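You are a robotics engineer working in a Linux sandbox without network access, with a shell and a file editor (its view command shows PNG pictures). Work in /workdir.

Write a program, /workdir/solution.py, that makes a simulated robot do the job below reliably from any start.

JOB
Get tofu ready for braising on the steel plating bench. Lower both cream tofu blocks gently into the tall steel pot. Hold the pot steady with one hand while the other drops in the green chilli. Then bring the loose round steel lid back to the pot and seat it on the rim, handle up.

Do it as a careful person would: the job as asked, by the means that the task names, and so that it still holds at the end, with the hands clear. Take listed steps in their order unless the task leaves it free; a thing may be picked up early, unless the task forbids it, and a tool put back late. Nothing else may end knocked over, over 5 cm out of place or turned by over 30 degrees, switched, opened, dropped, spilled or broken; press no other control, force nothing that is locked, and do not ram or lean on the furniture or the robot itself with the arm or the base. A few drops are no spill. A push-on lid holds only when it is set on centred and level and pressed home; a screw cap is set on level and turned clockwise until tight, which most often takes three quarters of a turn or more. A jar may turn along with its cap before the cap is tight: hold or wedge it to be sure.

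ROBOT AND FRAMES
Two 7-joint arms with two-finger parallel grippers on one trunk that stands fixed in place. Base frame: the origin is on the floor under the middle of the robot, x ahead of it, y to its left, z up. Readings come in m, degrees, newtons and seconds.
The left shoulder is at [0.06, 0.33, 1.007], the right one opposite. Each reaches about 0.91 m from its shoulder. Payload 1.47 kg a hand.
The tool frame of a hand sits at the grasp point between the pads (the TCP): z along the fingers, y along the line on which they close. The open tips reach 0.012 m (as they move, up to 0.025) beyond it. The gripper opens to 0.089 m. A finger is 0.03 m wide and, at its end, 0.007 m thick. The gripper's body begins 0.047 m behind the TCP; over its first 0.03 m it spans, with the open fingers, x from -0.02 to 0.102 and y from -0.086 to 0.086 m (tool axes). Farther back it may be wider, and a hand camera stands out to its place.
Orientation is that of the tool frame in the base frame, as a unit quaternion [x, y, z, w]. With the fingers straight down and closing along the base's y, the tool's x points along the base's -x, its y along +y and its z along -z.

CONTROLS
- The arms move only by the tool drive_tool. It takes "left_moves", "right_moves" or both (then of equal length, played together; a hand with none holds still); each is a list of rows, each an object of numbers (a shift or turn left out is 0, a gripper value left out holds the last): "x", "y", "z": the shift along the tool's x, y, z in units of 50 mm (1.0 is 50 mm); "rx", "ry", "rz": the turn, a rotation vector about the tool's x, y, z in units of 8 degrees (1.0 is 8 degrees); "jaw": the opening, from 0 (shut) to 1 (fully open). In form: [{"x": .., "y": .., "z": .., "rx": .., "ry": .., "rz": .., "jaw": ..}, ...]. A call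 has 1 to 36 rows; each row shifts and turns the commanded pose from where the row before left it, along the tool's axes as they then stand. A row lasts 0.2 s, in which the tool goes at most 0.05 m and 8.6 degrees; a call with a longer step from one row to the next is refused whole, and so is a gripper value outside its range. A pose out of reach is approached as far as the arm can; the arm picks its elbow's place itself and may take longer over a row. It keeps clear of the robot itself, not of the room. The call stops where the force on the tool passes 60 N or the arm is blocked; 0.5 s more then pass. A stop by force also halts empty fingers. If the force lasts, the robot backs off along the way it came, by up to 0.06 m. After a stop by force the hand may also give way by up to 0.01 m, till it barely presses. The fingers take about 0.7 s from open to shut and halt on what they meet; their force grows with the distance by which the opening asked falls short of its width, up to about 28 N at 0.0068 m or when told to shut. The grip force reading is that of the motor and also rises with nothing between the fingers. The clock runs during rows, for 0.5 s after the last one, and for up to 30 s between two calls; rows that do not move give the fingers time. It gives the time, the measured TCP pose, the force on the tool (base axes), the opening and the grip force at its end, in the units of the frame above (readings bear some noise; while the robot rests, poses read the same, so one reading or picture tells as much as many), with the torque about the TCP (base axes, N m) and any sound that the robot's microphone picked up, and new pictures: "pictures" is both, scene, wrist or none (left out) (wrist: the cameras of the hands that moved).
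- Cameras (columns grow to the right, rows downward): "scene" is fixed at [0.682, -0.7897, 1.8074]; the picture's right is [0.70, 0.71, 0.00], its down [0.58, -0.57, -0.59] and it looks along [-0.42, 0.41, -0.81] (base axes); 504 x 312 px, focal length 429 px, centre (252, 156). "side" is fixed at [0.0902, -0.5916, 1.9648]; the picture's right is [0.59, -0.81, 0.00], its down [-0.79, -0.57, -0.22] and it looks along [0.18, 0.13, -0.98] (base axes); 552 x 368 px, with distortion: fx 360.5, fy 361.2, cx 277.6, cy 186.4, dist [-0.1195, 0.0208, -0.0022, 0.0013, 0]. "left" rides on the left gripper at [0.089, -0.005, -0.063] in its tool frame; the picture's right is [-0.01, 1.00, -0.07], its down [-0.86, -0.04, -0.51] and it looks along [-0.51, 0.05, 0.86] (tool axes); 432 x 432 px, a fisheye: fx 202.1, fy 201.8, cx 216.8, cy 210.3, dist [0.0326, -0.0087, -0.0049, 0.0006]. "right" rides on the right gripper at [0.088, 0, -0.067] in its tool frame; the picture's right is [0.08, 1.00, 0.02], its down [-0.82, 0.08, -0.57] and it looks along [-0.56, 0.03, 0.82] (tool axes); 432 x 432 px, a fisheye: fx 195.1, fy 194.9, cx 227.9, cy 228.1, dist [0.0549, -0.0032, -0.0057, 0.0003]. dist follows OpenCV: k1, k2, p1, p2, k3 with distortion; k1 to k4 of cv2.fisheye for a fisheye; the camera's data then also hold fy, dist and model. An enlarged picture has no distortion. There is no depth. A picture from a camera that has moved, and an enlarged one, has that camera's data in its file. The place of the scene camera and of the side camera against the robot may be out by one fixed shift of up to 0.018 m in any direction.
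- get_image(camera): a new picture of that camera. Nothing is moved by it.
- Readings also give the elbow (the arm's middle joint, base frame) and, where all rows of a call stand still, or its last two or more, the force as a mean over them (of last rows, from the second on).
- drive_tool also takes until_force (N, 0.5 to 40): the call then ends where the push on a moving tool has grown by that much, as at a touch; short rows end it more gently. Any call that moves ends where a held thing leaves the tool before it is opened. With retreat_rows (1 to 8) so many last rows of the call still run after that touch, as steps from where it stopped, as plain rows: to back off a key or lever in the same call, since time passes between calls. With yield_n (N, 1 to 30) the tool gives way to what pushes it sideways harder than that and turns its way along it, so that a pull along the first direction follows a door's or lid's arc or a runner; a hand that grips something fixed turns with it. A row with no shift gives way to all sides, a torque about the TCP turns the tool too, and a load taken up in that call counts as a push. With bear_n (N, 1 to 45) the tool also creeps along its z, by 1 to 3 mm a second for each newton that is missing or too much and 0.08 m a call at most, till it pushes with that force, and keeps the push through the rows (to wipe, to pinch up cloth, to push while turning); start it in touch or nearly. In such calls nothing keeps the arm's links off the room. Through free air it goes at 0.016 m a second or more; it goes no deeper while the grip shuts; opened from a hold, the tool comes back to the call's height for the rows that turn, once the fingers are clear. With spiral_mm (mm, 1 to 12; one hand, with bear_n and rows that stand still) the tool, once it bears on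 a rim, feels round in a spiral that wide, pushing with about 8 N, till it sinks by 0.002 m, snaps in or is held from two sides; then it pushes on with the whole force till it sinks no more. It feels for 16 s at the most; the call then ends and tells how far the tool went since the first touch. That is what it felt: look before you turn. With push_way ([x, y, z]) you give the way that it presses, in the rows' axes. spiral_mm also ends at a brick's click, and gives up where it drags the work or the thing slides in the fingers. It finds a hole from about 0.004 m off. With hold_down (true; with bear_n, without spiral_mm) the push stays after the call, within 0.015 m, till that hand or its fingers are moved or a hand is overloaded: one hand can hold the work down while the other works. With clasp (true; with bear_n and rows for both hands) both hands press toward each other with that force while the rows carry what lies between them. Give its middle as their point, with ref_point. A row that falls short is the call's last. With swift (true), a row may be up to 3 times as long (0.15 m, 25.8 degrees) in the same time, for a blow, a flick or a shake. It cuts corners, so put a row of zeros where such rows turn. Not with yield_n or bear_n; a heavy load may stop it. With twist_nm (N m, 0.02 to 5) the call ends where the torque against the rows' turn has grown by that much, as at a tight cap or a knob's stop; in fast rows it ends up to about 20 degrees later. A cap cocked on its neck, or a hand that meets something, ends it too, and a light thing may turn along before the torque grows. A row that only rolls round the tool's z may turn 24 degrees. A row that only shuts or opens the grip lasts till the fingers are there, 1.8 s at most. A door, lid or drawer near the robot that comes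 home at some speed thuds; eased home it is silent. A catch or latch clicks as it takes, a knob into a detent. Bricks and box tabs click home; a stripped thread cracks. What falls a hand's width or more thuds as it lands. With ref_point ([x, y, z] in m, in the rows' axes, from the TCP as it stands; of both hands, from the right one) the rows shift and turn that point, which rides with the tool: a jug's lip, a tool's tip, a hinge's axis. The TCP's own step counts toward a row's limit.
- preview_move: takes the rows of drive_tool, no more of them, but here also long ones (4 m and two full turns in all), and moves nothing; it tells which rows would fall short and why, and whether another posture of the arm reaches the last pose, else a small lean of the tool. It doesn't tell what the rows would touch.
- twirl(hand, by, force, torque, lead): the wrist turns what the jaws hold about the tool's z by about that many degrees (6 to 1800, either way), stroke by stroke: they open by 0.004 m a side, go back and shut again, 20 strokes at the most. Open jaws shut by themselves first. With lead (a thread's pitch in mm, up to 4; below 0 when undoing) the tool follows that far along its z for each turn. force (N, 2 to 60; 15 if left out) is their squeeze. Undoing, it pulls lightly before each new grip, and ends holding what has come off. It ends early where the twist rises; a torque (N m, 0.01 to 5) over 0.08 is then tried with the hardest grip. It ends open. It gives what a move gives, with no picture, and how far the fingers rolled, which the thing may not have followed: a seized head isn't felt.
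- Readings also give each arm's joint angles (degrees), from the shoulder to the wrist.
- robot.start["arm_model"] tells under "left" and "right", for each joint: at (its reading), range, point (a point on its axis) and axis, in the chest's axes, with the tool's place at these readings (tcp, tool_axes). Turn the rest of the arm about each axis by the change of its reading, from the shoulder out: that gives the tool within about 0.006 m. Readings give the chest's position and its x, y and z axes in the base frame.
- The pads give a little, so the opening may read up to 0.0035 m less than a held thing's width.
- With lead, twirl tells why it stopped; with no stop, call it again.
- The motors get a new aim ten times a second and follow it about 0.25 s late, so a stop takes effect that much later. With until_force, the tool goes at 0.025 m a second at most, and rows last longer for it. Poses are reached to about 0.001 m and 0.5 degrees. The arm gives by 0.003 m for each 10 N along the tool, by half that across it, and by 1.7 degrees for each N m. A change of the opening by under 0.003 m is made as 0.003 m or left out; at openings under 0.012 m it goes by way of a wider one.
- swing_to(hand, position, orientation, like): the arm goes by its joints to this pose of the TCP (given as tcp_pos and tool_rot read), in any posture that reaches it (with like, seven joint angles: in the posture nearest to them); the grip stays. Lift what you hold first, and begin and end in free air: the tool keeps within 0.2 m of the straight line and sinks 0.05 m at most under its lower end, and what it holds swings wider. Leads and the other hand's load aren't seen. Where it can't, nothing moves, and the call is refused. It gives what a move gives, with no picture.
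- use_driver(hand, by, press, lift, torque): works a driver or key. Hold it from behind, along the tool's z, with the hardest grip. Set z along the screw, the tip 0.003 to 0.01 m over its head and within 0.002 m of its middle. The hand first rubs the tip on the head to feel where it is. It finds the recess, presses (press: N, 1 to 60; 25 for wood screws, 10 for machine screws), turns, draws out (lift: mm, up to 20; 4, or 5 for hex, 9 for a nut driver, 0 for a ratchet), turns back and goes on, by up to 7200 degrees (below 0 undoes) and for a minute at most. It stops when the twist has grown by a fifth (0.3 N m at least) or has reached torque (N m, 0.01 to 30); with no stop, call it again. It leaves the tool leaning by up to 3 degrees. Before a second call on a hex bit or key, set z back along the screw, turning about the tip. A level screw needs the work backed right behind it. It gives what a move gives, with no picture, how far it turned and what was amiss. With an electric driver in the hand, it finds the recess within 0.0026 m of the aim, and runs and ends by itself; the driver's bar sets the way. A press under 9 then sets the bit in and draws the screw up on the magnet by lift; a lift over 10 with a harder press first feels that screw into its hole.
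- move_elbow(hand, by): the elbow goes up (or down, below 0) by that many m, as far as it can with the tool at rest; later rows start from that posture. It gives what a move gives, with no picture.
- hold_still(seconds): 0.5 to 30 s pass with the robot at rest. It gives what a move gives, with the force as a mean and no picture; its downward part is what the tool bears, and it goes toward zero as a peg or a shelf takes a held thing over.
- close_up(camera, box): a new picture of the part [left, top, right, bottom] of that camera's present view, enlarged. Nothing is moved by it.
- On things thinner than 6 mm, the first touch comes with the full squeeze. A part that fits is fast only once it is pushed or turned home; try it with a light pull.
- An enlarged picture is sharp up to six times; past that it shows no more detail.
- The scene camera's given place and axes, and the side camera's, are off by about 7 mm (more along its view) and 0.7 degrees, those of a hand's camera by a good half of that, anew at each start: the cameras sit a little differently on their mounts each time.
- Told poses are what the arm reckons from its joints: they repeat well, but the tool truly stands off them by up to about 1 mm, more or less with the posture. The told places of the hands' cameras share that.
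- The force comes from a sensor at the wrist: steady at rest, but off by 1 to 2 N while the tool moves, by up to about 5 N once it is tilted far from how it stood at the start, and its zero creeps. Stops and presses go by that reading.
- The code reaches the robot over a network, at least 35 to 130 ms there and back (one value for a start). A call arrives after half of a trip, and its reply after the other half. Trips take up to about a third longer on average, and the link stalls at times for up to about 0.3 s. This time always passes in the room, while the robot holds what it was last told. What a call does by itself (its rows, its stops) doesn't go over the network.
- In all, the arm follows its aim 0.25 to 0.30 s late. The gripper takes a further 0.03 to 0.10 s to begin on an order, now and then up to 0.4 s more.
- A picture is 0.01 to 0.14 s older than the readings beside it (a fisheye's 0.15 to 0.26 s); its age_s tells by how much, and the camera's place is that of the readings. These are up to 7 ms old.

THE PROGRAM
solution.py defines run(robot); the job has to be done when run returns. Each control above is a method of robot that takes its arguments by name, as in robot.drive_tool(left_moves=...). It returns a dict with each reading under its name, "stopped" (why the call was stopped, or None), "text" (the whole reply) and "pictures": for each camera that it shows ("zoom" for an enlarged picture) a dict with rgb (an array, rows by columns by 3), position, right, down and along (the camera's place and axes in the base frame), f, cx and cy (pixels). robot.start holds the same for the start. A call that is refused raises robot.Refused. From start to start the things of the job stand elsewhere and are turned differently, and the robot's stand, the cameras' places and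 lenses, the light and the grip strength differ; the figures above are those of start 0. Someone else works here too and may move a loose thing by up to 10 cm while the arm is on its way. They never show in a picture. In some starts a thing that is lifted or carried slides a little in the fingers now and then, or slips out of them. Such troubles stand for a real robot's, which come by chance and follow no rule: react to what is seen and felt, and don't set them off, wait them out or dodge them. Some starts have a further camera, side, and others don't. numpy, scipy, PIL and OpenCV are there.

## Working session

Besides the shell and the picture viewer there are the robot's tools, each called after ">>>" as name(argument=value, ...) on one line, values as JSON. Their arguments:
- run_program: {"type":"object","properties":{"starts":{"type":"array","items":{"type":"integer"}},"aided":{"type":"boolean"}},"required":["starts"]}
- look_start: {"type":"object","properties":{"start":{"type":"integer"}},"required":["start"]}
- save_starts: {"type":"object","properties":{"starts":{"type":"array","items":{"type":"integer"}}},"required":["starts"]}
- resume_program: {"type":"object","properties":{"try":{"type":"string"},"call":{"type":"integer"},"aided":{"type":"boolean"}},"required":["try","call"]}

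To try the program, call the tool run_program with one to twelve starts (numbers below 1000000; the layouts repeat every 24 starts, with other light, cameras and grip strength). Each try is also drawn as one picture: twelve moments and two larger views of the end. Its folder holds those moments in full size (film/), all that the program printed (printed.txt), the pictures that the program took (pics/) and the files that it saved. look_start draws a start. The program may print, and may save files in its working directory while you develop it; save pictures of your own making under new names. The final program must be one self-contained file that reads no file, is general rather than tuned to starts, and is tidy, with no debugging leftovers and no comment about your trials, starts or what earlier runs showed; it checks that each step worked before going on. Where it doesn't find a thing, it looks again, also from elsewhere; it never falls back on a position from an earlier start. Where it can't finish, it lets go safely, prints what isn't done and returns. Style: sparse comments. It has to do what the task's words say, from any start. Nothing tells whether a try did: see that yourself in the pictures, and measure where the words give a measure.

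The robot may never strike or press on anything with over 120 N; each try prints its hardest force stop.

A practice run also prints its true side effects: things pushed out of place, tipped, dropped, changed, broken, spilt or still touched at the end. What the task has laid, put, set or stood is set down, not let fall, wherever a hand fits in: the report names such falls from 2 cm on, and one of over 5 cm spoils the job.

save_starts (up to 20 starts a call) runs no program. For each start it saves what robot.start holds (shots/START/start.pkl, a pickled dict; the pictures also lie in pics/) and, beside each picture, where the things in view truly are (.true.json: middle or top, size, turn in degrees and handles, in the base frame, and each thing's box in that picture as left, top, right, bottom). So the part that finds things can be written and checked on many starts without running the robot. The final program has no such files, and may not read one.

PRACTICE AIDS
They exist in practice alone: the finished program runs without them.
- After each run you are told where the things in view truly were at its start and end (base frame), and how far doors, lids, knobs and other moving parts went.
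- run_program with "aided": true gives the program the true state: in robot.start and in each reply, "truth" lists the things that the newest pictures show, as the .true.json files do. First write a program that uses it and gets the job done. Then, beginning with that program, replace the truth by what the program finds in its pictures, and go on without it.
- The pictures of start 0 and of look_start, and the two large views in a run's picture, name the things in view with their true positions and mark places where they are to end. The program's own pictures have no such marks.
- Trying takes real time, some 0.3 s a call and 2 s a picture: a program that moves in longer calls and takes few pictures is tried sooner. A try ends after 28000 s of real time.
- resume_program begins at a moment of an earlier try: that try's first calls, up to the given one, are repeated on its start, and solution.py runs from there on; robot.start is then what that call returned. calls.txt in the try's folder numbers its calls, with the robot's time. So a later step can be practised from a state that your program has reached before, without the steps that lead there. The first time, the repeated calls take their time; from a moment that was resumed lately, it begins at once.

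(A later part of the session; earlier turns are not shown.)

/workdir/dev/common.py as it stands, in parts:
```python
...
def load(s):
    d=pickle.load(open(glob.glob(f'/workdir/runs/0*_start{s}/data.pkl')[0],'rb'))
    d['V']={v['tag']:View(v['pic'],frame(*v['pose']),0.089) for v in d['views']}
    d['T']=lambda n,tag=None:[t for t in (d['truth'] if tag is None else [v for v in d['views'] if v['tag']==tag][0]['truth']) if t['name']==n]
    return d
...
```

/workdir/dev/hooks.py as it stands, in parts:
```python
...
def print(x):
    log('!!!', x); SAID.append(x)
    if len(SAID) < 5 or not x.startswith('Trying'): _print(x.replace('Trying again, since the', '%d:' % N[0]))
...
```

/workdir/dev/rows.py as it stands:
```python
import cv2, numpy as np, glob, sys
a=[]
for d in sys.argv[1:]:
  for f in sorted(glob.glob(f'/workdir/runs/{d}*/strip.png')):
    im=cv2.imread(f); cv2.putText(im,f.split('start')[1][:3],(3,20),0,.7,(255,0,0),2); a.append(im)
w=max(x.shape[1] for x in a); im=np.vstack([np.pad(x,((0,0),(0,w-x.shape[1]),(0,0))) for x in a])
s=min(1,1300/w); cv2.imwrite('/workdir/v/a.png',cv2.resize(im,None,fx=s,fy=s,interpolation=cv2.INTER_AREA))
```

>>> run_program(starts=[265,291,137,276,288,238], aided=true)

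```text
start 265: the program ran to its end; ended at 41 s after 19 calls; force stops 0; side effects: none; picture: runs/134_start265/film.png
truly, at the start (base frame, m): tofu block middle [0.534, -0.345, 0.827]; soup pot middle [0.403, -0.518, 0.902], turned 144.0 degrees; tofu block middle [0.629, -0.252, 0.827]; chilli middle [0.536, -0.165, 0.822], turned -124.0 degrees; pot lid middle [0.159, -0.637, 0.832], turned 115.0 degrees
truly, at the end (base frame, m): tofu block middle [0.418, -0.505, 0.843]; soup pot middle [0.403, -0.518, 0.902], turned 144.0 degrees; tofu block middle [0.63, -0.251, 0.827]; chilli middle [0.536, -0.165, 0.822], turned -124.0 degrees; pot lid middle [0.159, -0.637, 0.832], turned 115.0 degrees; tongs middle [0.706, -0.293, 0.827], turned -172.0 degrees; induction plate heat dial middle [0.652, -0.466, 0.849], turned to 210.0 degrees (shut 210.0, open 0.0); side plate middle [0.762, -0.002, 0.847], turned -151.0 degrees; side plate middle [0.762, -0.002, 0.836], turned -9.0 degrees; side plate middle [0.527, -0.257, 0.658], turned -160.0 degrees; side plate middle [0.763, -0.001, 0.825], turned -156.0 degrees; sizzle board middle [0.945, -0.114, 0.92], turned 155.0 degrees; sizzle board middle [0.944, -0.114, 0.896], turned 154.0 degrees; sizzle board middle [0.944, -0.115, 0.872], turned 154.0 degrees; induction plate middle [0.832, -0.536, 0.844], turned -136.0 degrees; sizzle plate middle [0.846, -0.55, 0.895], turned 134.0 degrees
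truly, parts that move: induction plate heat dial turns from 210 (shut) to 0 (open) degrees: 210 at the start, 210 to 210 on the way, 210 at the end
c4.6 the right hand lost what it held seen off 0.003 tongs off 0.001 landed 0.000 0.000 sides [47. 67. 49. 67.] top 0.031

start 291: the program ran to its end; ended at 191 s after 96 calls; force stops 0; side effects: none; picture: runs/134_start291/film.png
truly, at the start (base frame, m): tofu block middle [0.557, -0.275, 0.833]; soup pot middle [0.424, -0.371, 0.908], turned 125.0 degrees; tofu block middle [0.644, -0.175, 0.833]; chilli middle [0.56, -0.065, 0.828], turned 129.0 degrees; pot lid middle [0.262, -0.527, 0.838], turned 159.0 degrees
truly, at the end (base frame, m): tofu block middle [0.437, -0.355, 0.849]; soup pot middle [0.424, -0.371, 0.908], turned 125.0 degrees; tofu block middle [0.518, -0.214, 0.834]; chilli middle [0.56, -0.065, 0.828], turned 129.0 degrees; pot lid middle [0.262, -0.527, 0.838], turned 159.0 degrees; induction plate heat dial middle [0.685, -0.386, 0.855], turned to 210.0 degrees (shut 210.0, open 0.0); tongs middle [0.745, -0.211, 0.833], turned -168.0 degrees; side plate middle [0.736, 0.074, 0.853], turned 115.0 degrees; side plate middle [0.736, 0.073, 0.842], turned -103.0 degrees
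truly, parts that move: induction plate heat dial turns from 210 (shut) to 0 (open) degrees: 210 at the start, 210 to 210 on the way, 210 at the end
c4.4 n0.10 f-0.30 0.194-0.260 t20 n-1.90 | back 186,-33,7 1 8 12 4 | pinned 196,-35,1 3 3 5 | up 192,-29,2 f1.90 1 6 7 8 | pinned 200,-35,-4 7 3 5 | up 197,-28,-5 f1.90 1 8 15 15 | pinned 195,-29,-13 14 14 10 | up 183,-31,-78 f0.70 seen off 0.005 tongs off 0.001 landed 0.029 -0.006 sides [67. 49. 67. 50.] top 0.042

start 137: the program ran to its end; ended at 166 s after 85 calls; force stops 0; side effects: none; picture: runs/134_start137/film.png
truly, at the start (base frame, m): tofu block middle [0.521, -0.342, 0.841]; soup pot middle [0.424, -0.532, 0.916], turned 113.0 degrees; tofu block middle [0.615, -0.251, 0.841]; chilli middle [0.301, -0.364, 0.836], turned 3.0 degrees; pot lid middle [0.115, -0.644, 0.846], turned 74.0 degrees
truly, at the end (base frame, m): tofu block middle [0.41, -0.514, 0.847]; soup pot middle [0.424, -0.532, 0.916], turned 113.0 degrees; tofu block middle [0.478, -0.337, 0.841]; chilli middle [0.301, -0.364, 0.836], turned 3.0 degrees; pot lid middle [0.115, -0.644, 0.846], turned 74.0 degrees; induction plate heat dial middle [0.638, -0.464, 0.862], turned to 210.0 degrees (shut 210.0, open 0.0); tongs middle [0.713, -0.267, 0.841], turned -148.0 degrees
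truly, parts that move: induction plate heat dial turns from 210 (shut) to 0 (open) degrees: 210 at the start, 210 to 210 on the way, 210 at the end
c2.6 n2.20 f0.60 0.178-0.232 t20 n-0.00 | back 180,-40,4 0 4 8 7 | pinned 192,-42,-6 7 1 3 | up 191,-35,-14 f3.00 1 3 6 5 | pinned 190,-46,-12 7 2 1 | up 188,-50,-48 f2.30 seen off 0.038 tongs off 0.001 landed 0.019 -0.027 sides [48. 68. 57. 69.] top 0.038

start 276: the program ran to its end; ended at 180 s after 93 calls; force stops 0; side effects: none; picture: runs/134_start276/film.png
truly, at the start (base frame, m): tofu block middle [0.508, -0.411, 0.844]; soup pot middle [0.401, -0.507, 0.919], turned -47.0 degrees; tofu block middle [0.612, -0.323, 0.845]; chilli middle [0.673, -0.225, 0.839], turned -160.0 degrees; pot lid middle [0.1, -0.675, 0.849], turned -179.0 degrees
truly, at the end (base frame, m): tofu block middle [0.429, -0.484, 0.86]; soup pot middle [0.401, -0.507, 0.919], turned -47.0 degrees; tofu block middle [0.47, -0.381, 0.845]; chilli middle [0.673, -0.225, 0.839], turned -160.0 degrees; pot lid middle [0.1, -0.675, 0.849], turned -179.0 degrees; tongs middle [0.675, -0.376, 0.844], turned -169.0 degrees; induction plate heat dial middle [0.618, -0.539, 0.866], turned to 210.0 degrees (shut 210.0, open 0.0); side plate middle [0.751, -0.065, 0.864], turned 169.0 degrees; side plate middle [0.751, -0.065, 0.853], turned -50.0 degrees; side plate middle [0.752, -0.065, 0.842], turned 164.0 degrees; induction plate middle [0.794, -0.62, 0.862], turned -139.0 degrees; sizzle plate middle [0.807, -0.636, 0.912], turned 131.0 degrees; sizzle board middle [0.939, -0.177, 0.937], turned 169.0 degrees; side plate middle [0.567, -0.345, 0.609], turned 80.0 degrees; rice bowl middle [0.404, -0.427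, 0.641], turned -9.0 degrees; sizzle board middle [0.938, -0.177, 0.913], turned 169.0 degrees
truly, parts that move: induction plate heat dial turns from 210 (shut) to 0 (open) degrees: 210 at the start, 210 to 210 on the way, 210 at the end
c4.5 n2.50 f3.70 0.166-0.212 t20 n0.40 | back 182,-43,9 1 9 4 3 | pinned 196,-46,-4 2 0 1 | up 198,-43,-9 f6.20 1 4 6 7 | pinned 199,-51,-8 8 8 8 | up 198,-51,-12 f6.30 0 6 0 | pinned 195,-59,-13 0 0 1 | up 201,-59,-52 f5.40 seen off 0.155 tongs off 0.001 landed 0.024 -0.032 sides [70. 48. 68. 49.] top 0.037

start 288: the program ran to its end; ended at 140 s after 68 calls; force stops 0; side effects: none; picture: runs/134_start288/film.png
truly, at the start (base frame, m): tofu block middle [0.524, -0.366, 0.834]; soup pot middle [0.385, -0.459, 0.909], turned 83.0 degrees; tofu block middle [0.623, -0.277, 0.834]; chilli middle [0.562, -0.183, 0.829], turned -128.0 degrees; pot lid middle [0.065, -0.669, 0.839], turned -112.0 degrees
truly, at the end (base frame, m): tofu block middle [0.394, -0.45, 0.849]; soup pot middle [0.385, -0.459, 0.909], turned 83.0 degrees; tofu block middle [0.491, -0.307, 0.834]; chilli middle [0.562, -0.183, 0.829], turned -128.0 degrees; pot lid middle [0.065, -0.669, 0.839], turned -112.0 degrees; induction plate heat dial middle [0.636, -0.492, 0.855], turned to 210.0 degrees (shut 210.0, open 0.0); tongs middle [0.716, -0.33, 0.834], turned -168.0 degrees; rice bowl middle [0.351, -0.371, 0.63], turned -14.0 degrees
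truly, parts that move: induction plate heat dial turns from 210 (shut) to 0 (open) degrees: 210 at the start, 210 to 210 on the way, 210 at the end
c3.6 n2.90 f0.30 0.194-0.230 t20 n0.60 | back 181,-48,4 1 6 7 7 | pinned 185,-48,-13 8 2 1 | up 187,-55,-48 f1.50 seen off 0.005 tongs off 0.001 landed 0.002 -0.029 sides [68. 48. 69. 48.] top 0.036

start 238: the program ran to its end; ended at 38 s after 19 calls; force stops 0; side effects: none; picture: runs/134_start238/film.png
truly, at the start (base frame, m): tofu block middle [0.57, -0.284, 0.839]; soup pot middle [0.43, -0.391, 0.915], turned 58.0 degrees; tofu block middle [0.656, -0.186, 0.84]; chilli middle [0.694, -0.07, 0.835], turned 177.0 degrees; pot lid middle [0.234, -0.567, 0.845], turned 61.0 degrees
truly, at the end (base frame, m): tofu block middle [0.431, -0.391, 0.845]; soup pot middle [0.43, -0.391, 0.915], turned 58.0 degrees; tofu block middle [0.658, -0.187, 0.84]; chilli middle [0.694, -0.07, 0.835], turned 177.0 degrees; pot lid middle [0.234, -0.567, 0.845], turned 61.0 degrees; tongs middle [0.743, -0.214, 0.84], turned -156.0 degrees; induction plate heat dial middle [0.697, -0.395, 0.861], turned to 210.0 degrees (shut 210.0, open 0.0); side plate middle [0.751, 0.086, 0.86], turned 114.0 degrees; side plate middle [0.751, 0.085, 0.849], turned -104.0 degrees; side plate middle [0.547, -0.187, 0.67], turned -131.0 degrees; side plate middle [0.752, 0.085, 0.838], turned 109.0 degrees; side plate middle [0.547, -0.188, 0.659], turned 145.0 degrees; side plate middle [0.548, -0.188, 0.648], turned 134.0 degrees; side plate middle [0.549, -0.188, 0.637], turned -110.0 degrees; side plate middle [0.548, -0.188, 0.626], turned -83.0 degrees; side plate middle [0.547, -0.188, 0.615], turned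 56.0 degrees
truly, parts that move: induction plate heat dial turns from 210 (shut) to 0 (open) degrees: 210 at the start, 210 to 210 on the way, 210 at the end
c6.3 the right hand lost what it held seen off 0.003 tongs off 0.000 landed 0.000 0.000 sides [48. 67. 48. 67.] top 0.031
```

```bash
cd /workdir; python3 dev/rows.py 134_start291 134_start137 134_start276 134_start288; tail -5 runs/134_start265/log.txt | cut -c1-200; tail -5 runs/134_start238/log.txt | cut -c1-200
```

```text
13 36s pick/feel/move r[0.6994, -0.2585, 0.8436] F[0.2, -0.2, -0.2] g21.8/0.1 q[9, 29, -3, 105, 0, 25, 6] 
14 37s pick/jaw r[0.6994, -0.2586, 0.8435] F[0.3, -0.3, -0.2] g4.1/25.8 q[9, 29, -3, 105, -1, 25, 6] 
15 38s lift/move r[0.6984, -0.2586, 0.8884] F[0.5, 0.0, -0.4] g0.0/23.0 q[9, 25, -3, 103, -1, 31, 6] the held thing left the tool
16 41s travel r[0.5592, -0.2428, 1.0255] F[0.3, -0.3, -0.6] g0.0/22.9 q[13, -5, -1, 117, -5, 53, 21] 
cpu 4.37728345
13 33s pick/feel/move r[0.7324, -0.1783, 0.8581] F[0.8, -0.4, -0.4] g21.6/0.0 q[10, 33, 2, 101, 6, 15, -11] 
14 34s pick/jaw r[0.7324, -0.178, 0.8581] F[0.6, 0.1, -0.5] g3.9/25.9 q[10, 33, 2, 101, 6, 15, -11] 
15 36s lift/move r[0.7323, -0.1778, 0.9027] F[0.6, -0.3, -0.6] g0.0/22.7 q[11, 29, 1, 100, 6, 20, -10] the held thing left the tool
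16 38s travel r[0.5878, -0.1846, 1.04] F[0.7, 0.1, 0.1] g0.0/23.1 q[19, 2, -2, 106, -5, 56, 20] 
cpu 3.727906526
```

View /workdir/v/a.png

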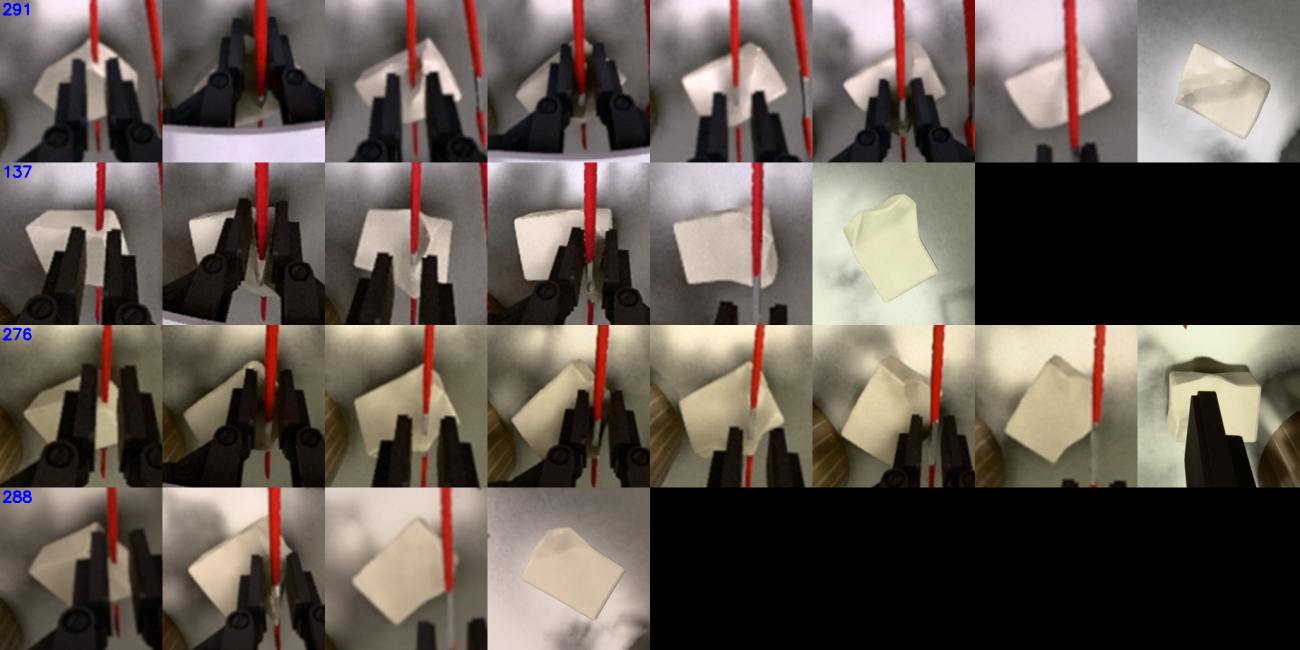

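```bash
cd /workdir; for r in 132_start265 133_start265 133_start238 134_start291 134_start137 134_start276 134_start288; do echo $r; grep -n "pick/jaw.*/2[0-9]\." -A1 runs/$r/log.txt | tail -2 | cut -c1-130; done; python3 - <<'E'
import pickle,numpy as np
for r in ['132_start265','133_start265','134_start265','133_start238','134_start238']:
    d=pickle.load(open(f'/workdir/runs/{r}/rec.pkl','rb'))
    print(r,list(d.keys()))
    for name,q,path,_ in d['follows'][:12]:
        p=path[-1]
        if p[2,3]<0.87 and p[0,3]>0.65: print(name,p[:3,3].round(4),p[:3,2].round(2),p[:3,0].round(2))
E
cat src/70_grips.py
```

```text
132_start265
18:14 34s pick/jaw r[0.7003, -0.2585, 0.8436] F[-0.2, -0.7, -0.1] g4.1/25.9 q[9, 29, -3, 105, -1, 25, 7] 
19-15 36s lift/move r[0.7006, -0.2584, 0.8891] F[0.1, -0.2, -2.5] g4.1/25.9 q[9, 25, -3, 103, -1, 31, 6] 
133_start265
18:14 35s pick/jaw r[0.6991, -0.259, 0.8437] F[0.1, -0.2, 0.8] g4.1/26.1 q[9, 29, -2, 105, 0, 25, 6] 
19-15 37s lift/move r[0.6986, -0.2587, 0.8881] F[0.2, -0.2, -2.7] g4.1/26.2 q[9, 25, -2, 103, -1, 31, 6] 
133_start238
18:14 34s pick/jaw r[0.7326, -0.1792, 0.8575] F[0.1, 0.2, -0.6] g3.9/26.6 q[12, 33, 0, 101, 8, 15, -12] 
19-15 36s lift/move r[0.7322, -0.1793, 0.9023] F[0.6, -0.4, -2.8] g3.9/25.4 q[12, 28, 0, 100, 7, 20, -11] 
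134_start291
18:14 34s pick/jaw r[0.7244, -0.1771, 0.8511] F[0.2, 1.0, -0.4] g4.1/20.2 q[15, 32, -2, 103, -9, 13, 16] 
19-15 35s lift/move r[0.7244, -0.1772, 0.8963] F[0.1, 0.9, -3.0] g4.1/20.1 q[14, 28, -1, 102, -8, 19, 15] 
134_start137
18:14 38s pick/jaw r[0.6826, -0.243, 0.8556] F[-0.4, -0.3, 1.5] g3.9/26.0 q[24, 32, -20, 96, 19, 45, -31] 
19-15 40s lift/move r[0.6824, -0.2439, 0.901] F[0.1, 0.0, -2.3] g3.9/26.0 q[24, 28, -21, 93, 17, 50, -29] 
134_start276
134_start288
18:14 32s pick/jaw r[0.6992, -0.2961, 0.8515] F[0.8, 0.4, 0.3] g4.1/25.7 q[3, 26, 0, 114, 4, 9, -5] 
19-15 34s lift/move r[0.6988, -0.2962, 0.8969] F[1.0, 0.0, -2.1] g4.1/25.9 q[3, 21, 0, 114, 3, 15, -5] 
132_start265 ['follows', 'snaps', 'start', 'bench']
right [ 0.6992 -0.2586  0.8435] [ 0.34  0.01 -0.94] [0.94 0.02 0.34]
133_start265 ['follows', 'snaps', 'start', 'bench']
right [ 0.6992 -0.2586  0.8435] [ 0.34  0.01 -0.94] [0.94 0.02 0.34]
134_start265 ['follows', 'snaps', 'start', 'bench']
right [ 0.6992 -0.2586  0.8435] [ 0.34  0.01 -0.94] [0.94 0.02 0.34]
133_start238 ['follows', 'snaps', 'start', 'bench']
right [ 0.7327 -0.1791  0.8573] [ 0.48  0.15 -0.87] [0.83 0.26 0.5 ]
134_start238 ['follows', 'snaps', 'start', 'bench']
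right [ 0.7327 -0.1791  0.8573] [ 0.48  0.15 -0.87] [0.83 0.26 0.5 ]

# ---------------------------------------------------------------- picking and placing

@dataclass
class Grip:
    cost: float
    pose: np.ndarray
    width: float
    opening: float


def fingertips(tips, R, width):
    return frame(tips - tip_reach(width) * R[..., 2], R)


def low_tips(tilt, roll=0.0, opening=0.0):
    """The height of the fingertips' middle at which their lowest corner just clears the bench."""
    return 0.003 + 0.016 * np.abs(np.sin(np.radians(tilt))) + (opening / 2 + 0.007) * np.abs(np.sin(np.radians(roll)))


def grips(arm, thing, poses, cost, width, slacks=(0.014, 0.007)):
    """The grips that fit, the best first. The poses are in the thing's frame."""
    poses, obstacles = thing.pose @ poses, arm.obstacles(thing)
    cost = cost + tight(arm.hand_room(poses, width, obstacles), 0.002, 0.012)

    def with_slack(slack):
        found = ranked(cost + 80 * (slacks[0] - slack), lambda some: arm.penalty(poses[some], width + slack, obstacles))
        return (Grip(total, poses[k], width, width + slack) for total, k in found)

    return heapq.merge(*map(with_slack, slacks), key=lambda grip: grip.cost)


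def pick(room, thing, grip, gaps=None, enough=lambda forces: forces[-1] > 3.3):
    """Takes hold of a thing after a last look; softly, if there are gaps to try."""
    arm = room.near
    arm.origin = grip
    arm.travel(raised(grip.pose, 0.06), gap=grip.opening)
    wide, zoom = room.snap(grip.pose[:3, 3], 0.09)
    if not room.agrees(thing, [zoom], 0.6) or room.glance(wide, thing):
        raise Trouble(f"the {thing.NAME} or something near it has moved")
    arm.move(raised(grip.pose, 0.035))
    if arm.feel(grip.pose, 4) and arm.miss(grip.pose) > 0.005:
        raise Trouble(f"the fingers met something above the {thing.NAME}")
    if gaps is None:
        arm.jaw(0.0)
    else:
        arm.squeeze(gaps, enough)
    if not arm.grips_something():
        arm.jaw(grip.opening)
        raise Trouble(f"the fingers missed the {thing.NAME}")
    arm.take(thing)


def lift(arm):
    arm.move(raised(arm.pose, 0.045), 0.012)
    arm.check_grip()


def let_go(arm, opening, rise=0.06):
    arm.leave()
    arm.jaw(opening)
    arm.move(raised(arm.pose, rise), 0.02)


def set_down(arm, poses, opening, force=1.5):
    """Puts the load down at the first of the poses that the arm gets to, and gives its number."""
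    k = arm.travel(*[raised(pose, 0.04) for pose in poses])
    arm.check_grip()
    arm.feel(raised(poses[k], -0.008), force)
    let_go(arm, opening)
    return k


def clear_hands(room):
    """Takes the far hand away, and puts back what the near one holds."""
    near, far = room.near, room.far
    with contextlib.suppress(Trouble):
        if far.miss(far.rest) > 0.01:
            far.withdraw(0.045)
    with contextlib.suppress(Trouble):
        if near.held:
            set_down(near, [near.origin.pose], near.origin.opening)
    with contextlib.suppress(Trouble):
        if not near.held and near.pose[2, 3] < room.height + 0.22:
            let_go(near, near.gap + 0.004, room.height + 0.23 - near.pose[2, 3])


@contextlib.contextmanager
def recovering(room):
    try:
        yield
    except Hopeless:
        raise
    except Trouble as trouble:
        print(f"Trying again, since {trouble}.")
        clear_hands(room)
        if room.near.origin:
            room.near.failed.append(room.near.origin.pose)


def restore(room, thing, bring, within):
    """Brings a thing that had to be moved back to its place."""
    home = room.homes.get(thing)
    if home is None:
        return
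    for _ in range(4):
        with recovering(room):
            room.locate(thing)
            if norm(thing.body() - carried(home, thing.local(thing.body()))).mean() < within:
                return
            bring(room, home)
    print(f"Not done: putting the {thing.NAME} back.")


def over_rim(room, pose):
    return raised(pose, room.pot.rim[2] + 0.025 - carried(pose, room.near.load)[:, 2].min())


def hover_over_pot(room, plan):
    """Brings the load over the rim above one of the planned poses, looking until the pot is surely below."""
    arm, pot = room.near, room.pot
    for _ in range(4):
        poses, before = plan(), pot.foot
        hovers = [over_rim(room, pose) for pose in poses]
        k = arm.travel(*hovers)
        arm.check_grip()
        if not room.spot(pot, room.snap(pot.rim, 0.2), 0.13):
            room.locate(pot)
        elif norm(pot.foot - before) < 0.012:
            arm.move(frame(pot.foot - before) @ hovers[k])
            return frame(pot.foot - before) @ poses[k]
    raise Trouble("the pot keeps moving")


def landed_in_pot(room, thing, shown):
    """Whether a thing that left the hand over the pot is in it: shown by a picture, or else nowhere around it."""
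    pot = room.pot
    if norm(thing.foot - pot.foot) > Pot.RADIUS + 0.02:
        return False
    room.locate(pot)
    if shown(room.snap(pot.foot, 0.1)[1]):
        return True
    try:
        room.locate(thing)
    except Lost:
        return True
    return False
```

```bash
cd /workdir; grep -n "WEIGHT" src/*.py; grep "weight" runs/134_start{291,137,276,288}/log.txt | cut -c6-170; sed -n 1,60p dev/hooks.py | cut -c1-220
```

```text
src/30_things.py:141:    NAME, SURE, WEIGHT = "tofu block", 0.8, 0.95
src/72_tongs.py:250:        if far.weight() < burden - Block.WEIGHT / 2:
134_start291/log.txt:   weight right 0.1
134_start291/log.txt:   weight left -0.3
134_start291/log.txt:   weight right -1.9
134_start291/log.txt:   weight left 1.9
134_start291/log.txt:   weight left 1.9
134_start291/log.txt:   weight left 0.7
134_start137/log.txt:   weight right 2.2
134_start137/log.txt:   weight left 0.6
134_start137/log.txt:   weight right -0.0
134_start137/log.txt:   weight left 3.0
134_start137/log.txt:   weight left 2.3
134_start276/log.txt:   weight right 2.5
134_start276/log.txt:   weight left 3.7
134_start276/log.txt:   weight right 0.4
134_start276/log.txt:   weight left 6.2
134_start276/log.txt:   weight left 6.3
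134_start276/log.txt:   weight left 5.4
134_start288/log.txt:   weight right 2.9
134_start288/log.txt:   weight left 0.3
134_start288/log.txt:   weight right 0.6
134_start288/log.txt:   weight left 1.5

# ---- dev hooks
import pickle, sys, time, traceback
LOG = open("log.txt", "w", buffering=1)
REC = dict(follows=[], snaps=[])
def log(*a): LOG.write(' '.join(map(str, a)) + '\n')
np.set_printoptions(precision=4, suppress=True, linewidth=200)
def _wrap(owner, name, before=None, after=None):
    f = owner[name] if isinstance(owner, dict) else getattr(owner, name)
    def g(*a, **k):
        x = before(*a, **k) if before else None
        r = f(*a, **k)
        if after: after(r, x, *a, **k)
        return r
    if isinstance(owner, dict): owner[name] = g
    else: setattr(owner, name, g)
def _where(): return '/'.join(f.name for f in traceback.extract_stack()[:-2] if len(f.name) > 1 and f.name[0] not in '_<' and f.name != 'follow').split('run/')[-1].split('/', 1)[-1]
N = [0]
def _call(r, x, room, control, **k):
    N[0] += 1; REC['room'] = room
    h = k.get('hand') or ('left' if 'left_moves' in k else 'right' if 'right_moves' in k else None)
    if 'truth' in r and control == 'get_image':
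        log('   truth', [(t['name'].split()[-1], t['centre'], t.get('top_z') or t.get('yaw')) for t in r['truth'] if t['name'] in ('tofu block', 'soup pot', 'tongs', 'chilli', 'pot lid')])
    for line in r.get('text', '').splitlines():
        if 'sound' in line.lower() or 'heard' in line.lower(): log('   SOUND', line[:100])
    if h:
        log('%d %.0fs %s %s%s F%s g%.1f/%.1f q%s %s' % (N[0], r['clock'], _where(), h[0], [round(v, 4) for v in r[h + '_tcp_pos']], r[h + '_ft_force'], 1000 * r[h + '_finger_gap'], r[h + '_finger_force'],
            [int(v) for v in r[h + '_joint angles']], (r['stopped'] or '').split('): ')[-1].split(';')[0].replace('the force on the tool changed by as much as was asked', 'TOUCH')))
_wrap(Room, 'call', None, _call)
_wrap(Arm, 'follow', lambda s, *a, **k: s.read('joint angles'), lambda r, q, s, path, *a, **k: r or REC['follows'].append((s.name, q, np.array(path), s.read('joint angles'))))
def _snap(r, x, room, *a):
    log('   snap', len(REC['snaps']), _where())
    REC['snaps'].append(dict(where=_where(), tool=room.near.pose, gap=room.near.gap, load=room.near.load, mount=room.mount, height=room.height, truth=room.latest.get('truth'),
        things=[(type(t).__name__, dict(vars(t))) for t in room.things() + list(room.near.held) if isinstance(t, Thing)],
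        pics=[dict(rgb=v.rgb, model=v.model, dist=v.dist, f=v.f[0], fy=v.f[1], cx=v.c[0] + .5, cy=v.c[1] + .5, position=v.told[0], right=v.told[1][:, 0], down=v.told[1][:, 1], along=v.told[1][:, 2]) for v in r]))
_wrap(Room, 'snap', None, _snap)
def _s(t, s): return '%s y%.0f%s =%.2f' % (t.foot, t.yaw, ' h%.0f' % (1000 * t.size[2]) if isinstance(t, Block) else '', s)
_wrap(globals(), 'find', None, lambda r, x, t, *a, **k: 'rise' in k or log('   find', t.NAME, ' | '.join(_s(*p) for p in r[:3])))
_wrap(globals(), 'fit', None, lambda r, x, t, *a, **k: _where().split('/')[-1] in ('find', 'pot_guesses', 'glance') or log('   fit', t.NAME, _s(*r), 'd', (1000 * (r[0].foot - t.foot)).round(1), 's%.3f' % r[0].scale))
_wrap(globals(), 'calibrate', None, lambda r, *a: log('   mount', (r * [1000, 1000, 1000, 57, 57, 57]).round(2)))
_wrap(globals(), 'skewer', None, lambda r, *a: log('   skewer', np.array(r)))
_wrap(Arm, 'route', None, lambda r, *a, **k: r is None and log('   NOROUTE'))
_wrap(Arm, 'weight', None, lambda r, x, a: log('   weight', a.name, round(r, 2)))
_print = print
SAID = []
def print(x):
    log('!!!', x); SAID.append(x)
    if len(SAID) < 5 or not x.startswith('Trying'): _print(x.replace('Trying again, since the', '%d:' % N[0]))
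_run = run
def run(robot):
    try:
        _run(robot)
    except BaseException:
        log(traceback.format_exc()[-900:]); print(traceback.format_exc().splitlines()[-1])
    finally:
        room = REC.pop('room', None); REC['start'] = {k: v for k, v in robot.start.items() if k != 'pictures'}
        if room and room.bench: REC['bench'] = {k: v.astype('f4') if isinstance(v, np.ndarray) else v for k, v in vars(room.bench).items()}
        pickle.dump(REC, open('rec.pkl', 'wb')); log('cpu', time.process_time())
```

```bash
cd /workdir; cat src/60_room.py
```

```text
# ---------------------------------------------------------------- keeping track of the room

class Room:
    """What the robot knows of the bench and the things on it. As a rule the near hand's camera does the looking."""

    def __init__(self, robot):
        self.robot, self.latest = robot, robot.start
        self.near, self.far = Arm(self, "right"), Arm(self, "left")
        self.near.other, self.far.other = self.far, self.near
        self.mount = np.zeros(6)
        self.height = self.bench = self.pot = self.lid = self.chilli = self.tongs = None
        self.blocks, self.homes = [], {}
        self.sides = itertools.cycle((50, -50))

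    def call(self, control, **arguments):
        self.latest = {**self.latest, **getattr(self.robot, control)(**arguments)}
        return self.latest

    def things(self):
        return [thing for thing in (self.bench, self.pot, self.lid, self.chilli, self.tongs, *self.blocks)
                if thing and thing not in self.near.held]

    def cover(self, thing):
        """What may hide a thing from the camera."""
        return None if thing is self.pot or thing.foot[2] > self.height + 0.1 else self.pot

    def snap(self, target, half, arm=None):
        """The whole picture, and an enlarged one of what lies within half of target."""
        arm = arm or self.near
        mount = self.mount if arm is self.near else np.zeros(6)
        self.call("hold_still", seconds=0.5)
        wide = View(self.call("get_image", camera=arm.name)["pictures"][arm.name], arm.pose, arm.gap, arm.load)
        size = len(wide.rgb)
        reach = int(min(wide.f[0] * np.arctan2(half, norm(target - wide.position)), 0.34 * size))
        u, v = np.clip(wide.project(target), reach, size - reach).astype(int).tolist()
        zoom = self.call("close_up", camera=arm.name, box=[u - reach, v - reach, u + reach, v + reach])["pictures"]["zoom"]
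        return [wide.correct(mount), View(zoom, arm.pose, arm.gap, arm.load).correct(mount)]

    def lookouts(self, target, above, yaw, tilt, arm=None):
        """Poses from which the camera looks down on target, the best first. A load stays over the bare bench."""
        arm = arm or self.near
        outward = azimuth(target - arm.chain.shoulder)
        yaws, tilts, back, aside = choices(outward + np.arange(-150, 151, 15), [0, 15, 30, 45], np.arange(0, 0.33, 0.03),
                                           [0.03, 0.06, 0.09] if arm.held else [0])
        R = pointing_down(yaws, tilts)
        eyes = at_height(target, self.height + above) - np.outer(back, heading(outward)) - aside[:, None] * heading(yaws)
        poses = frame(eyes - R @ [0.088, 0, -0.065], R)
        sight = np.einsum("ni,nij->nj", unit(target - eyes), R)
        cost = 12 * back + np.abs(wrap(yaws - yaw)) / 120 + np.abs(tilts - tilt) / 40
        cost[(sight[:, 0] < -0.55) | (sight[:, 0] > 0.15) | (np.abs(sight[:, 1]) > 0.5)] = np.inf
        if arm.held:
            cost += tight(norm((poses[:, :3, 3] - target)[:, :2]), 0.11, 0.15) + tight(self.bench.room(poses[:, :3, 3]), 0, 0.08)
        obstacles = arm.obstacles()
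        found = ranked(cost, in_turn(
            lambda some: tight(arm.hand_room(poses[some], arm.gap, obstacles, arm.load), 0.025, 0.04),
            lambda some: arm.penalty(poses[some], arm.gap, obstacles, 0, arm.load)))
        return (poses[k] for _, k in found)

    def look(self, target, above, half, yaw=None, arm=None):
        arm = arm or self.near
        yaw = azimuth(arm.pose[:3, 1]) + 90 if yaw is None else yaw
        poses = few(self.lookouts(target, above, yaw, 15, arm), 16, "look from")[::3]
        if not arm.held and abs(arm.joints[2]) > 0.9:
            arm.unwind(poses[0])
        arm.travel(*poses)
        return self.snap(target, half, arm)

    def survey(self):
        """Finds the pot in the first pictures, then looks along the bench on both sides of it."""
        hands = {arm.name: arm.pose for arm in (self.near, self.far)}
        guesses = pot_guesses([View(picture, hands.get(name)) for name, picture in self.robot.start["pictures"].items()])
        safe = min(pose[2, 3] for pose in hands.values()) - 0.42
        for attempt in range(5):
            guess = guesses[0]
            self.near, self.far = sorted((self.near, self.far), key=lambda arm: norm(arm.chain.shoulder - guess.foot))
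            self.height = max(guess.foot[2], min(safe, guess.foot[2] + 0.04))
            self.far.park()
            views = self.sweep(guess.foot)
            found = [pair for z in np.arange(-0.075, 0.08, 0.015)
                     for pair in find(Pot(), views[::2], guess.foot + z * UP, 0.2, count=1, rise=0.006)]
            pot, score = max(found, key=lambda pair: pair[1])
            if score < 0.25:
                guesses.append(guesses.pop(0))
                continue
            self.pot, self.height, guesses[0] = pot, pot.foot[2], pot
            close = self.take_stock(views)
            unmoved = all(self.agrees(thing, views, 0.4, 0.02) for thing in close)
            if attempt > 1 or (unmoved and not any(self.lacks(view, pot) for view in views[::2])):
                return self.measure(views, close)
        raise Lost("the pot is nowhere to be seen")

    def sweep(self, centre):
        views = []
        for along, yaw, tilt in [(-0.3, 20, 30), (-0.15, 100, 0), (0, -110, 30), (0.15, -30, 0), (0.3, 70, 15)]:
            target = at_height(centre - self.near.chain.outward * along * heading(azimuth(centre) + 90), self.height)
            poses = self.lookouts(target, 0.46, azimuth(target - self.near.chain.shoulder) + yaw, tilt)
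            if any(self.near.swing(pose) for pose in itertools.islice(poses, 4)):
                views += self.snap(target, 0.36)
        self.mount = calibrate(views)
        return [view.correct(self.mount) for view in views]

    def take_stock(self, views):
        """Finds every thing. Gives, for each, the pictures that showed it from close by."""
        foot = self.pot.foot
        tongs, score = find(Tongs(), views, foot, 0.62, self.pot, 2)[0]
        self.tongs = tongs if score > Tongs.SURE else None
        self.blocks, self.chilli, self.lid = [Block(foot), Block(foot)], Chilli(foot), Lid(foot)
        close = {thing: self.seek(thing, views) for thing in (*self.blocks, self.chilli, self.lid)}
        return {**close, self.pot: self.locate(self.pot)}

    def measure(self, views, close):
        """Maps the bench, feels its height, and fits the camera's mount and the things' places and sizes to that."""
        views = views + [view for pair in close.values() for view in pair]
        small = [thing for thing in (self.chilli, self.tongs, *self.blocks) if thing]
        self.bench = Bench(views, self.pot, self.lid, small)
        error = self.height - self.touch_bench()
        self.height = self.bench.height = self.height - error
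        self.mount = calibrate(views, self.mount[2] + error if abs(error) > 0.006 else None)
        views = [view.correct(self.mount) for view in views]
        for thing in (self.pot, self.lid, *small):
            thing.foot = at_height(thing.foot, self.height)
            its_views, cover = close.get(thing, views)[1:], self.cover(thing)
            sized = fit(thing, its_views, cover, grow=0.02)[0]
            thing.become(sized if abs(sized.scale - 1) > 0.025 else fit(thing, its_views, cover)[0])

    def spots(self, centre, half, room, skip=()):
        """Places on the bench with that much free room around them."""
        spots = level_grid(at_height(centre, self.height), half, 0.025).reshape(-1, 3)
        spots = spots[self.free(spots, skip) >= room]
        return spots[np.argsort(norm(spots - centre))]

    def free(self, points, skip=()):
        loose = [thing.distance(points) for thing in self.things() if thing is not self.bench and thing not in skip]
        return np.min([self.bench.room(points), *loose], axis=0)

    def touch_bench(self):
        """The bench's height by a touch that agrees with the pictures or with a touch elsewhere."""
        arm, touches = self.near, []
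        centre = (self.pot.foot + self.blocks[0].foot + self.blocks[1].foot) / 3
        spots = self.spots(centre, 0.35, 0.04)
        k, yaw = choices(np.arange(len(spots)), np.arange(0, 360, 30))
        poses = frame(spots[k] + tip_reach(0.02) * UP, pointing_down(yaw))
        cost = 4 * norm(spots[k] - centre) + tight(self.free(spots[k]), 0.04, 0.07)
        for _ in range(4):
            found = ranked(cost, lambda some: arm.penalty(poses[some], 0.02, arm.obstacles()))
            pose = poses[few(found, 1, "touch the bench")[0][1]]
            arm.travel(raised(pose, 0.045), gap=0.02)
            touched = arm.feel(raised(pose, -0.025), 4)
            height = arm.pose[2, 3] - tip_reach(0.02)
            arm.move(raised(pose, 0.05))
            if touched and (abs(height - self.height) < 0.007 or any(abs(height - other) < 0.0025 for other in touches)):
                return height
            touches.append(height)
            cost += 3 * (norm(poses[:, :3, 3] - pose[:3, 3]) < 0.07)
        raise Trouble("the bench's top can't be felt")

    def inspect(self, thing, yaw):
        return self.look(thing.middle, 0.39 if self.near.held else 0.32 if self.cover(thing) else 0.44, 0.17, yaw)

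    def locate(self, thing, yaw=None):
        """Looks at a thing afresh and notes where it is now. Gives the pictures that showed it."""
        outward = azimuth(thing.foot - self.near.chain.shoulder)
        ways, wides = [yaw, outward + 60, outward - 60], []
        for _ in range(4):
            before = thing.foot
            views = self.inspect(thing, ways[len(wides) % 3])
            if not self.spot(thing, views[1:], 0.13):
                wides.append(views[0])
            elif norm(thing.foot - before) < 0.04:
                self.glance(views[0], thing)
                return views
        return self.seek(thing, wides or views)

    def leads(self, thing, views):
        """Where a thing may be: by these pictures first, then by new ones from all along the bench."""
        yield from self.sightings(thing, views, at_height(thing.foot, self.height), 0.6, 6)[:3]
        shoulder = self.near.chain.shoulder
        for aside in (20, -20, 0, 45, -45, 70, -70):
            with contextlib.suppress(Blocked):
                place = at_height(shoulder + 0.48 * heading(azimuth(thing.foot - shoulder) + aside), self.height)
                yield from self.sightings(thing, self.look(place, 0.42, 0.31)[1:], place, 0.28, 4)[:2]

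    def seek(self, thing, views):
        """Checks the leads from close by until one is sure, or else takes the best. Gives its pictures."""
        checked, best = [], (0.7, None, None)
        for _, guess in self.leads(thing, views):
            if any(norm(guess.foot - place) < 0.03 for place in checked):
                continue
            checked.append(guess.foot)
            with contextlib.suppress(Blocked):
                pair = self.inspect(guess, azimuth(guess.foot - self.near.chain.shoulder) + next(self.sides))
                for sureness, seen in self.sightings(thing, pair[1:], guess.foot, 0.04, 1):
                    if sureness > best[0]:
                        best = sureness, seen, pair
            if best[0] > 1:
                break
        if best[1] is None:
            raise Lost(f"the {thing.NAME} is nowhere to be seen")
        thing.become(best[1])
        return best[2]

    def sightings(self, thing, views, centre, half, count):
        """(sureness, look-alike), the surest first. 1 is sure, and being at the thing's last place adds to it."""
        twins = [block for block in self.blocks if block is not thing] if isinstance(thing, Block) else []
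        found = []
        for seen, score in find(thing, views, centre, half, self.cover(thing), count):
            moved = norm(seen.foot - thing.foot)
            on_bench = self.bench is None or self.bench.room(seen.foot) > 0 or moved < 0.13
            if on_bench and all(norm(seen.foot - twin.foot) > 0.038 for twin in twins):
                found.append((score / thing.SURE + 0.3 * (moved < 0.02), seen))
        return sorted(found, key=lambda pair: -pair[0])

    def spot(self, thing, views, half):
        """Moves a thing to where the pictures show it; False if they don't."""
        found = self.sightings(thing, views, thing.foot, half, 2)
        sure = bool(found) and found[0][0] > 1
        if sure:
            thing.become(found[0][1])
        return sure

    def agrees(self, thing, views, share, within=0.008):
        """Whether the pictures show a thing where it is believed to be."""
        seen, score = fit(thing, views, self.cover(thing), shift=0.002)
        return score > share * thing.SURE and norm(seen.foot - thing.foot) < within

    def chilli_in_hand(self):
        """Whether green shows between the fingers, where a grip too slack to be felt may still hold the chilli."""
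        x, z = choices(np.arange(-0.01, 0.011, 0.002), np.arange(0, 0.021, 0.002))
        wide, _ = self.snap(self.near.pose[:3, 3], 0.05)
        return wide.green(carried(self.near.pose, xyz(x, 0, z))).mean() > 0.3

    def lacks(self, view, thing):
        """Whether a picture shows the thing's place without the thing."""
        shown = view.sees(thing.place(thing.outline()[:, :3]), self.cover(thing))
        return shown.mean() > 0.7 and not self.agrees(thing, [view], 0.7, 0.025)

    def glance(self, view, *known):
        """Notices other things that are plainly no longer where they were; True if there are any."""
        moved = False
        for thing in self.things():
            if thing not in (self.bench, *known) and norm((thing.middle - view.position)[:2]) < 0.33:
                before = thing.foot
                if self.lacks(view, thing) and self.spot(thing, [view], 0.13):
                    moved |= norm(thing.foot - before) > 0.02
        return moved
```

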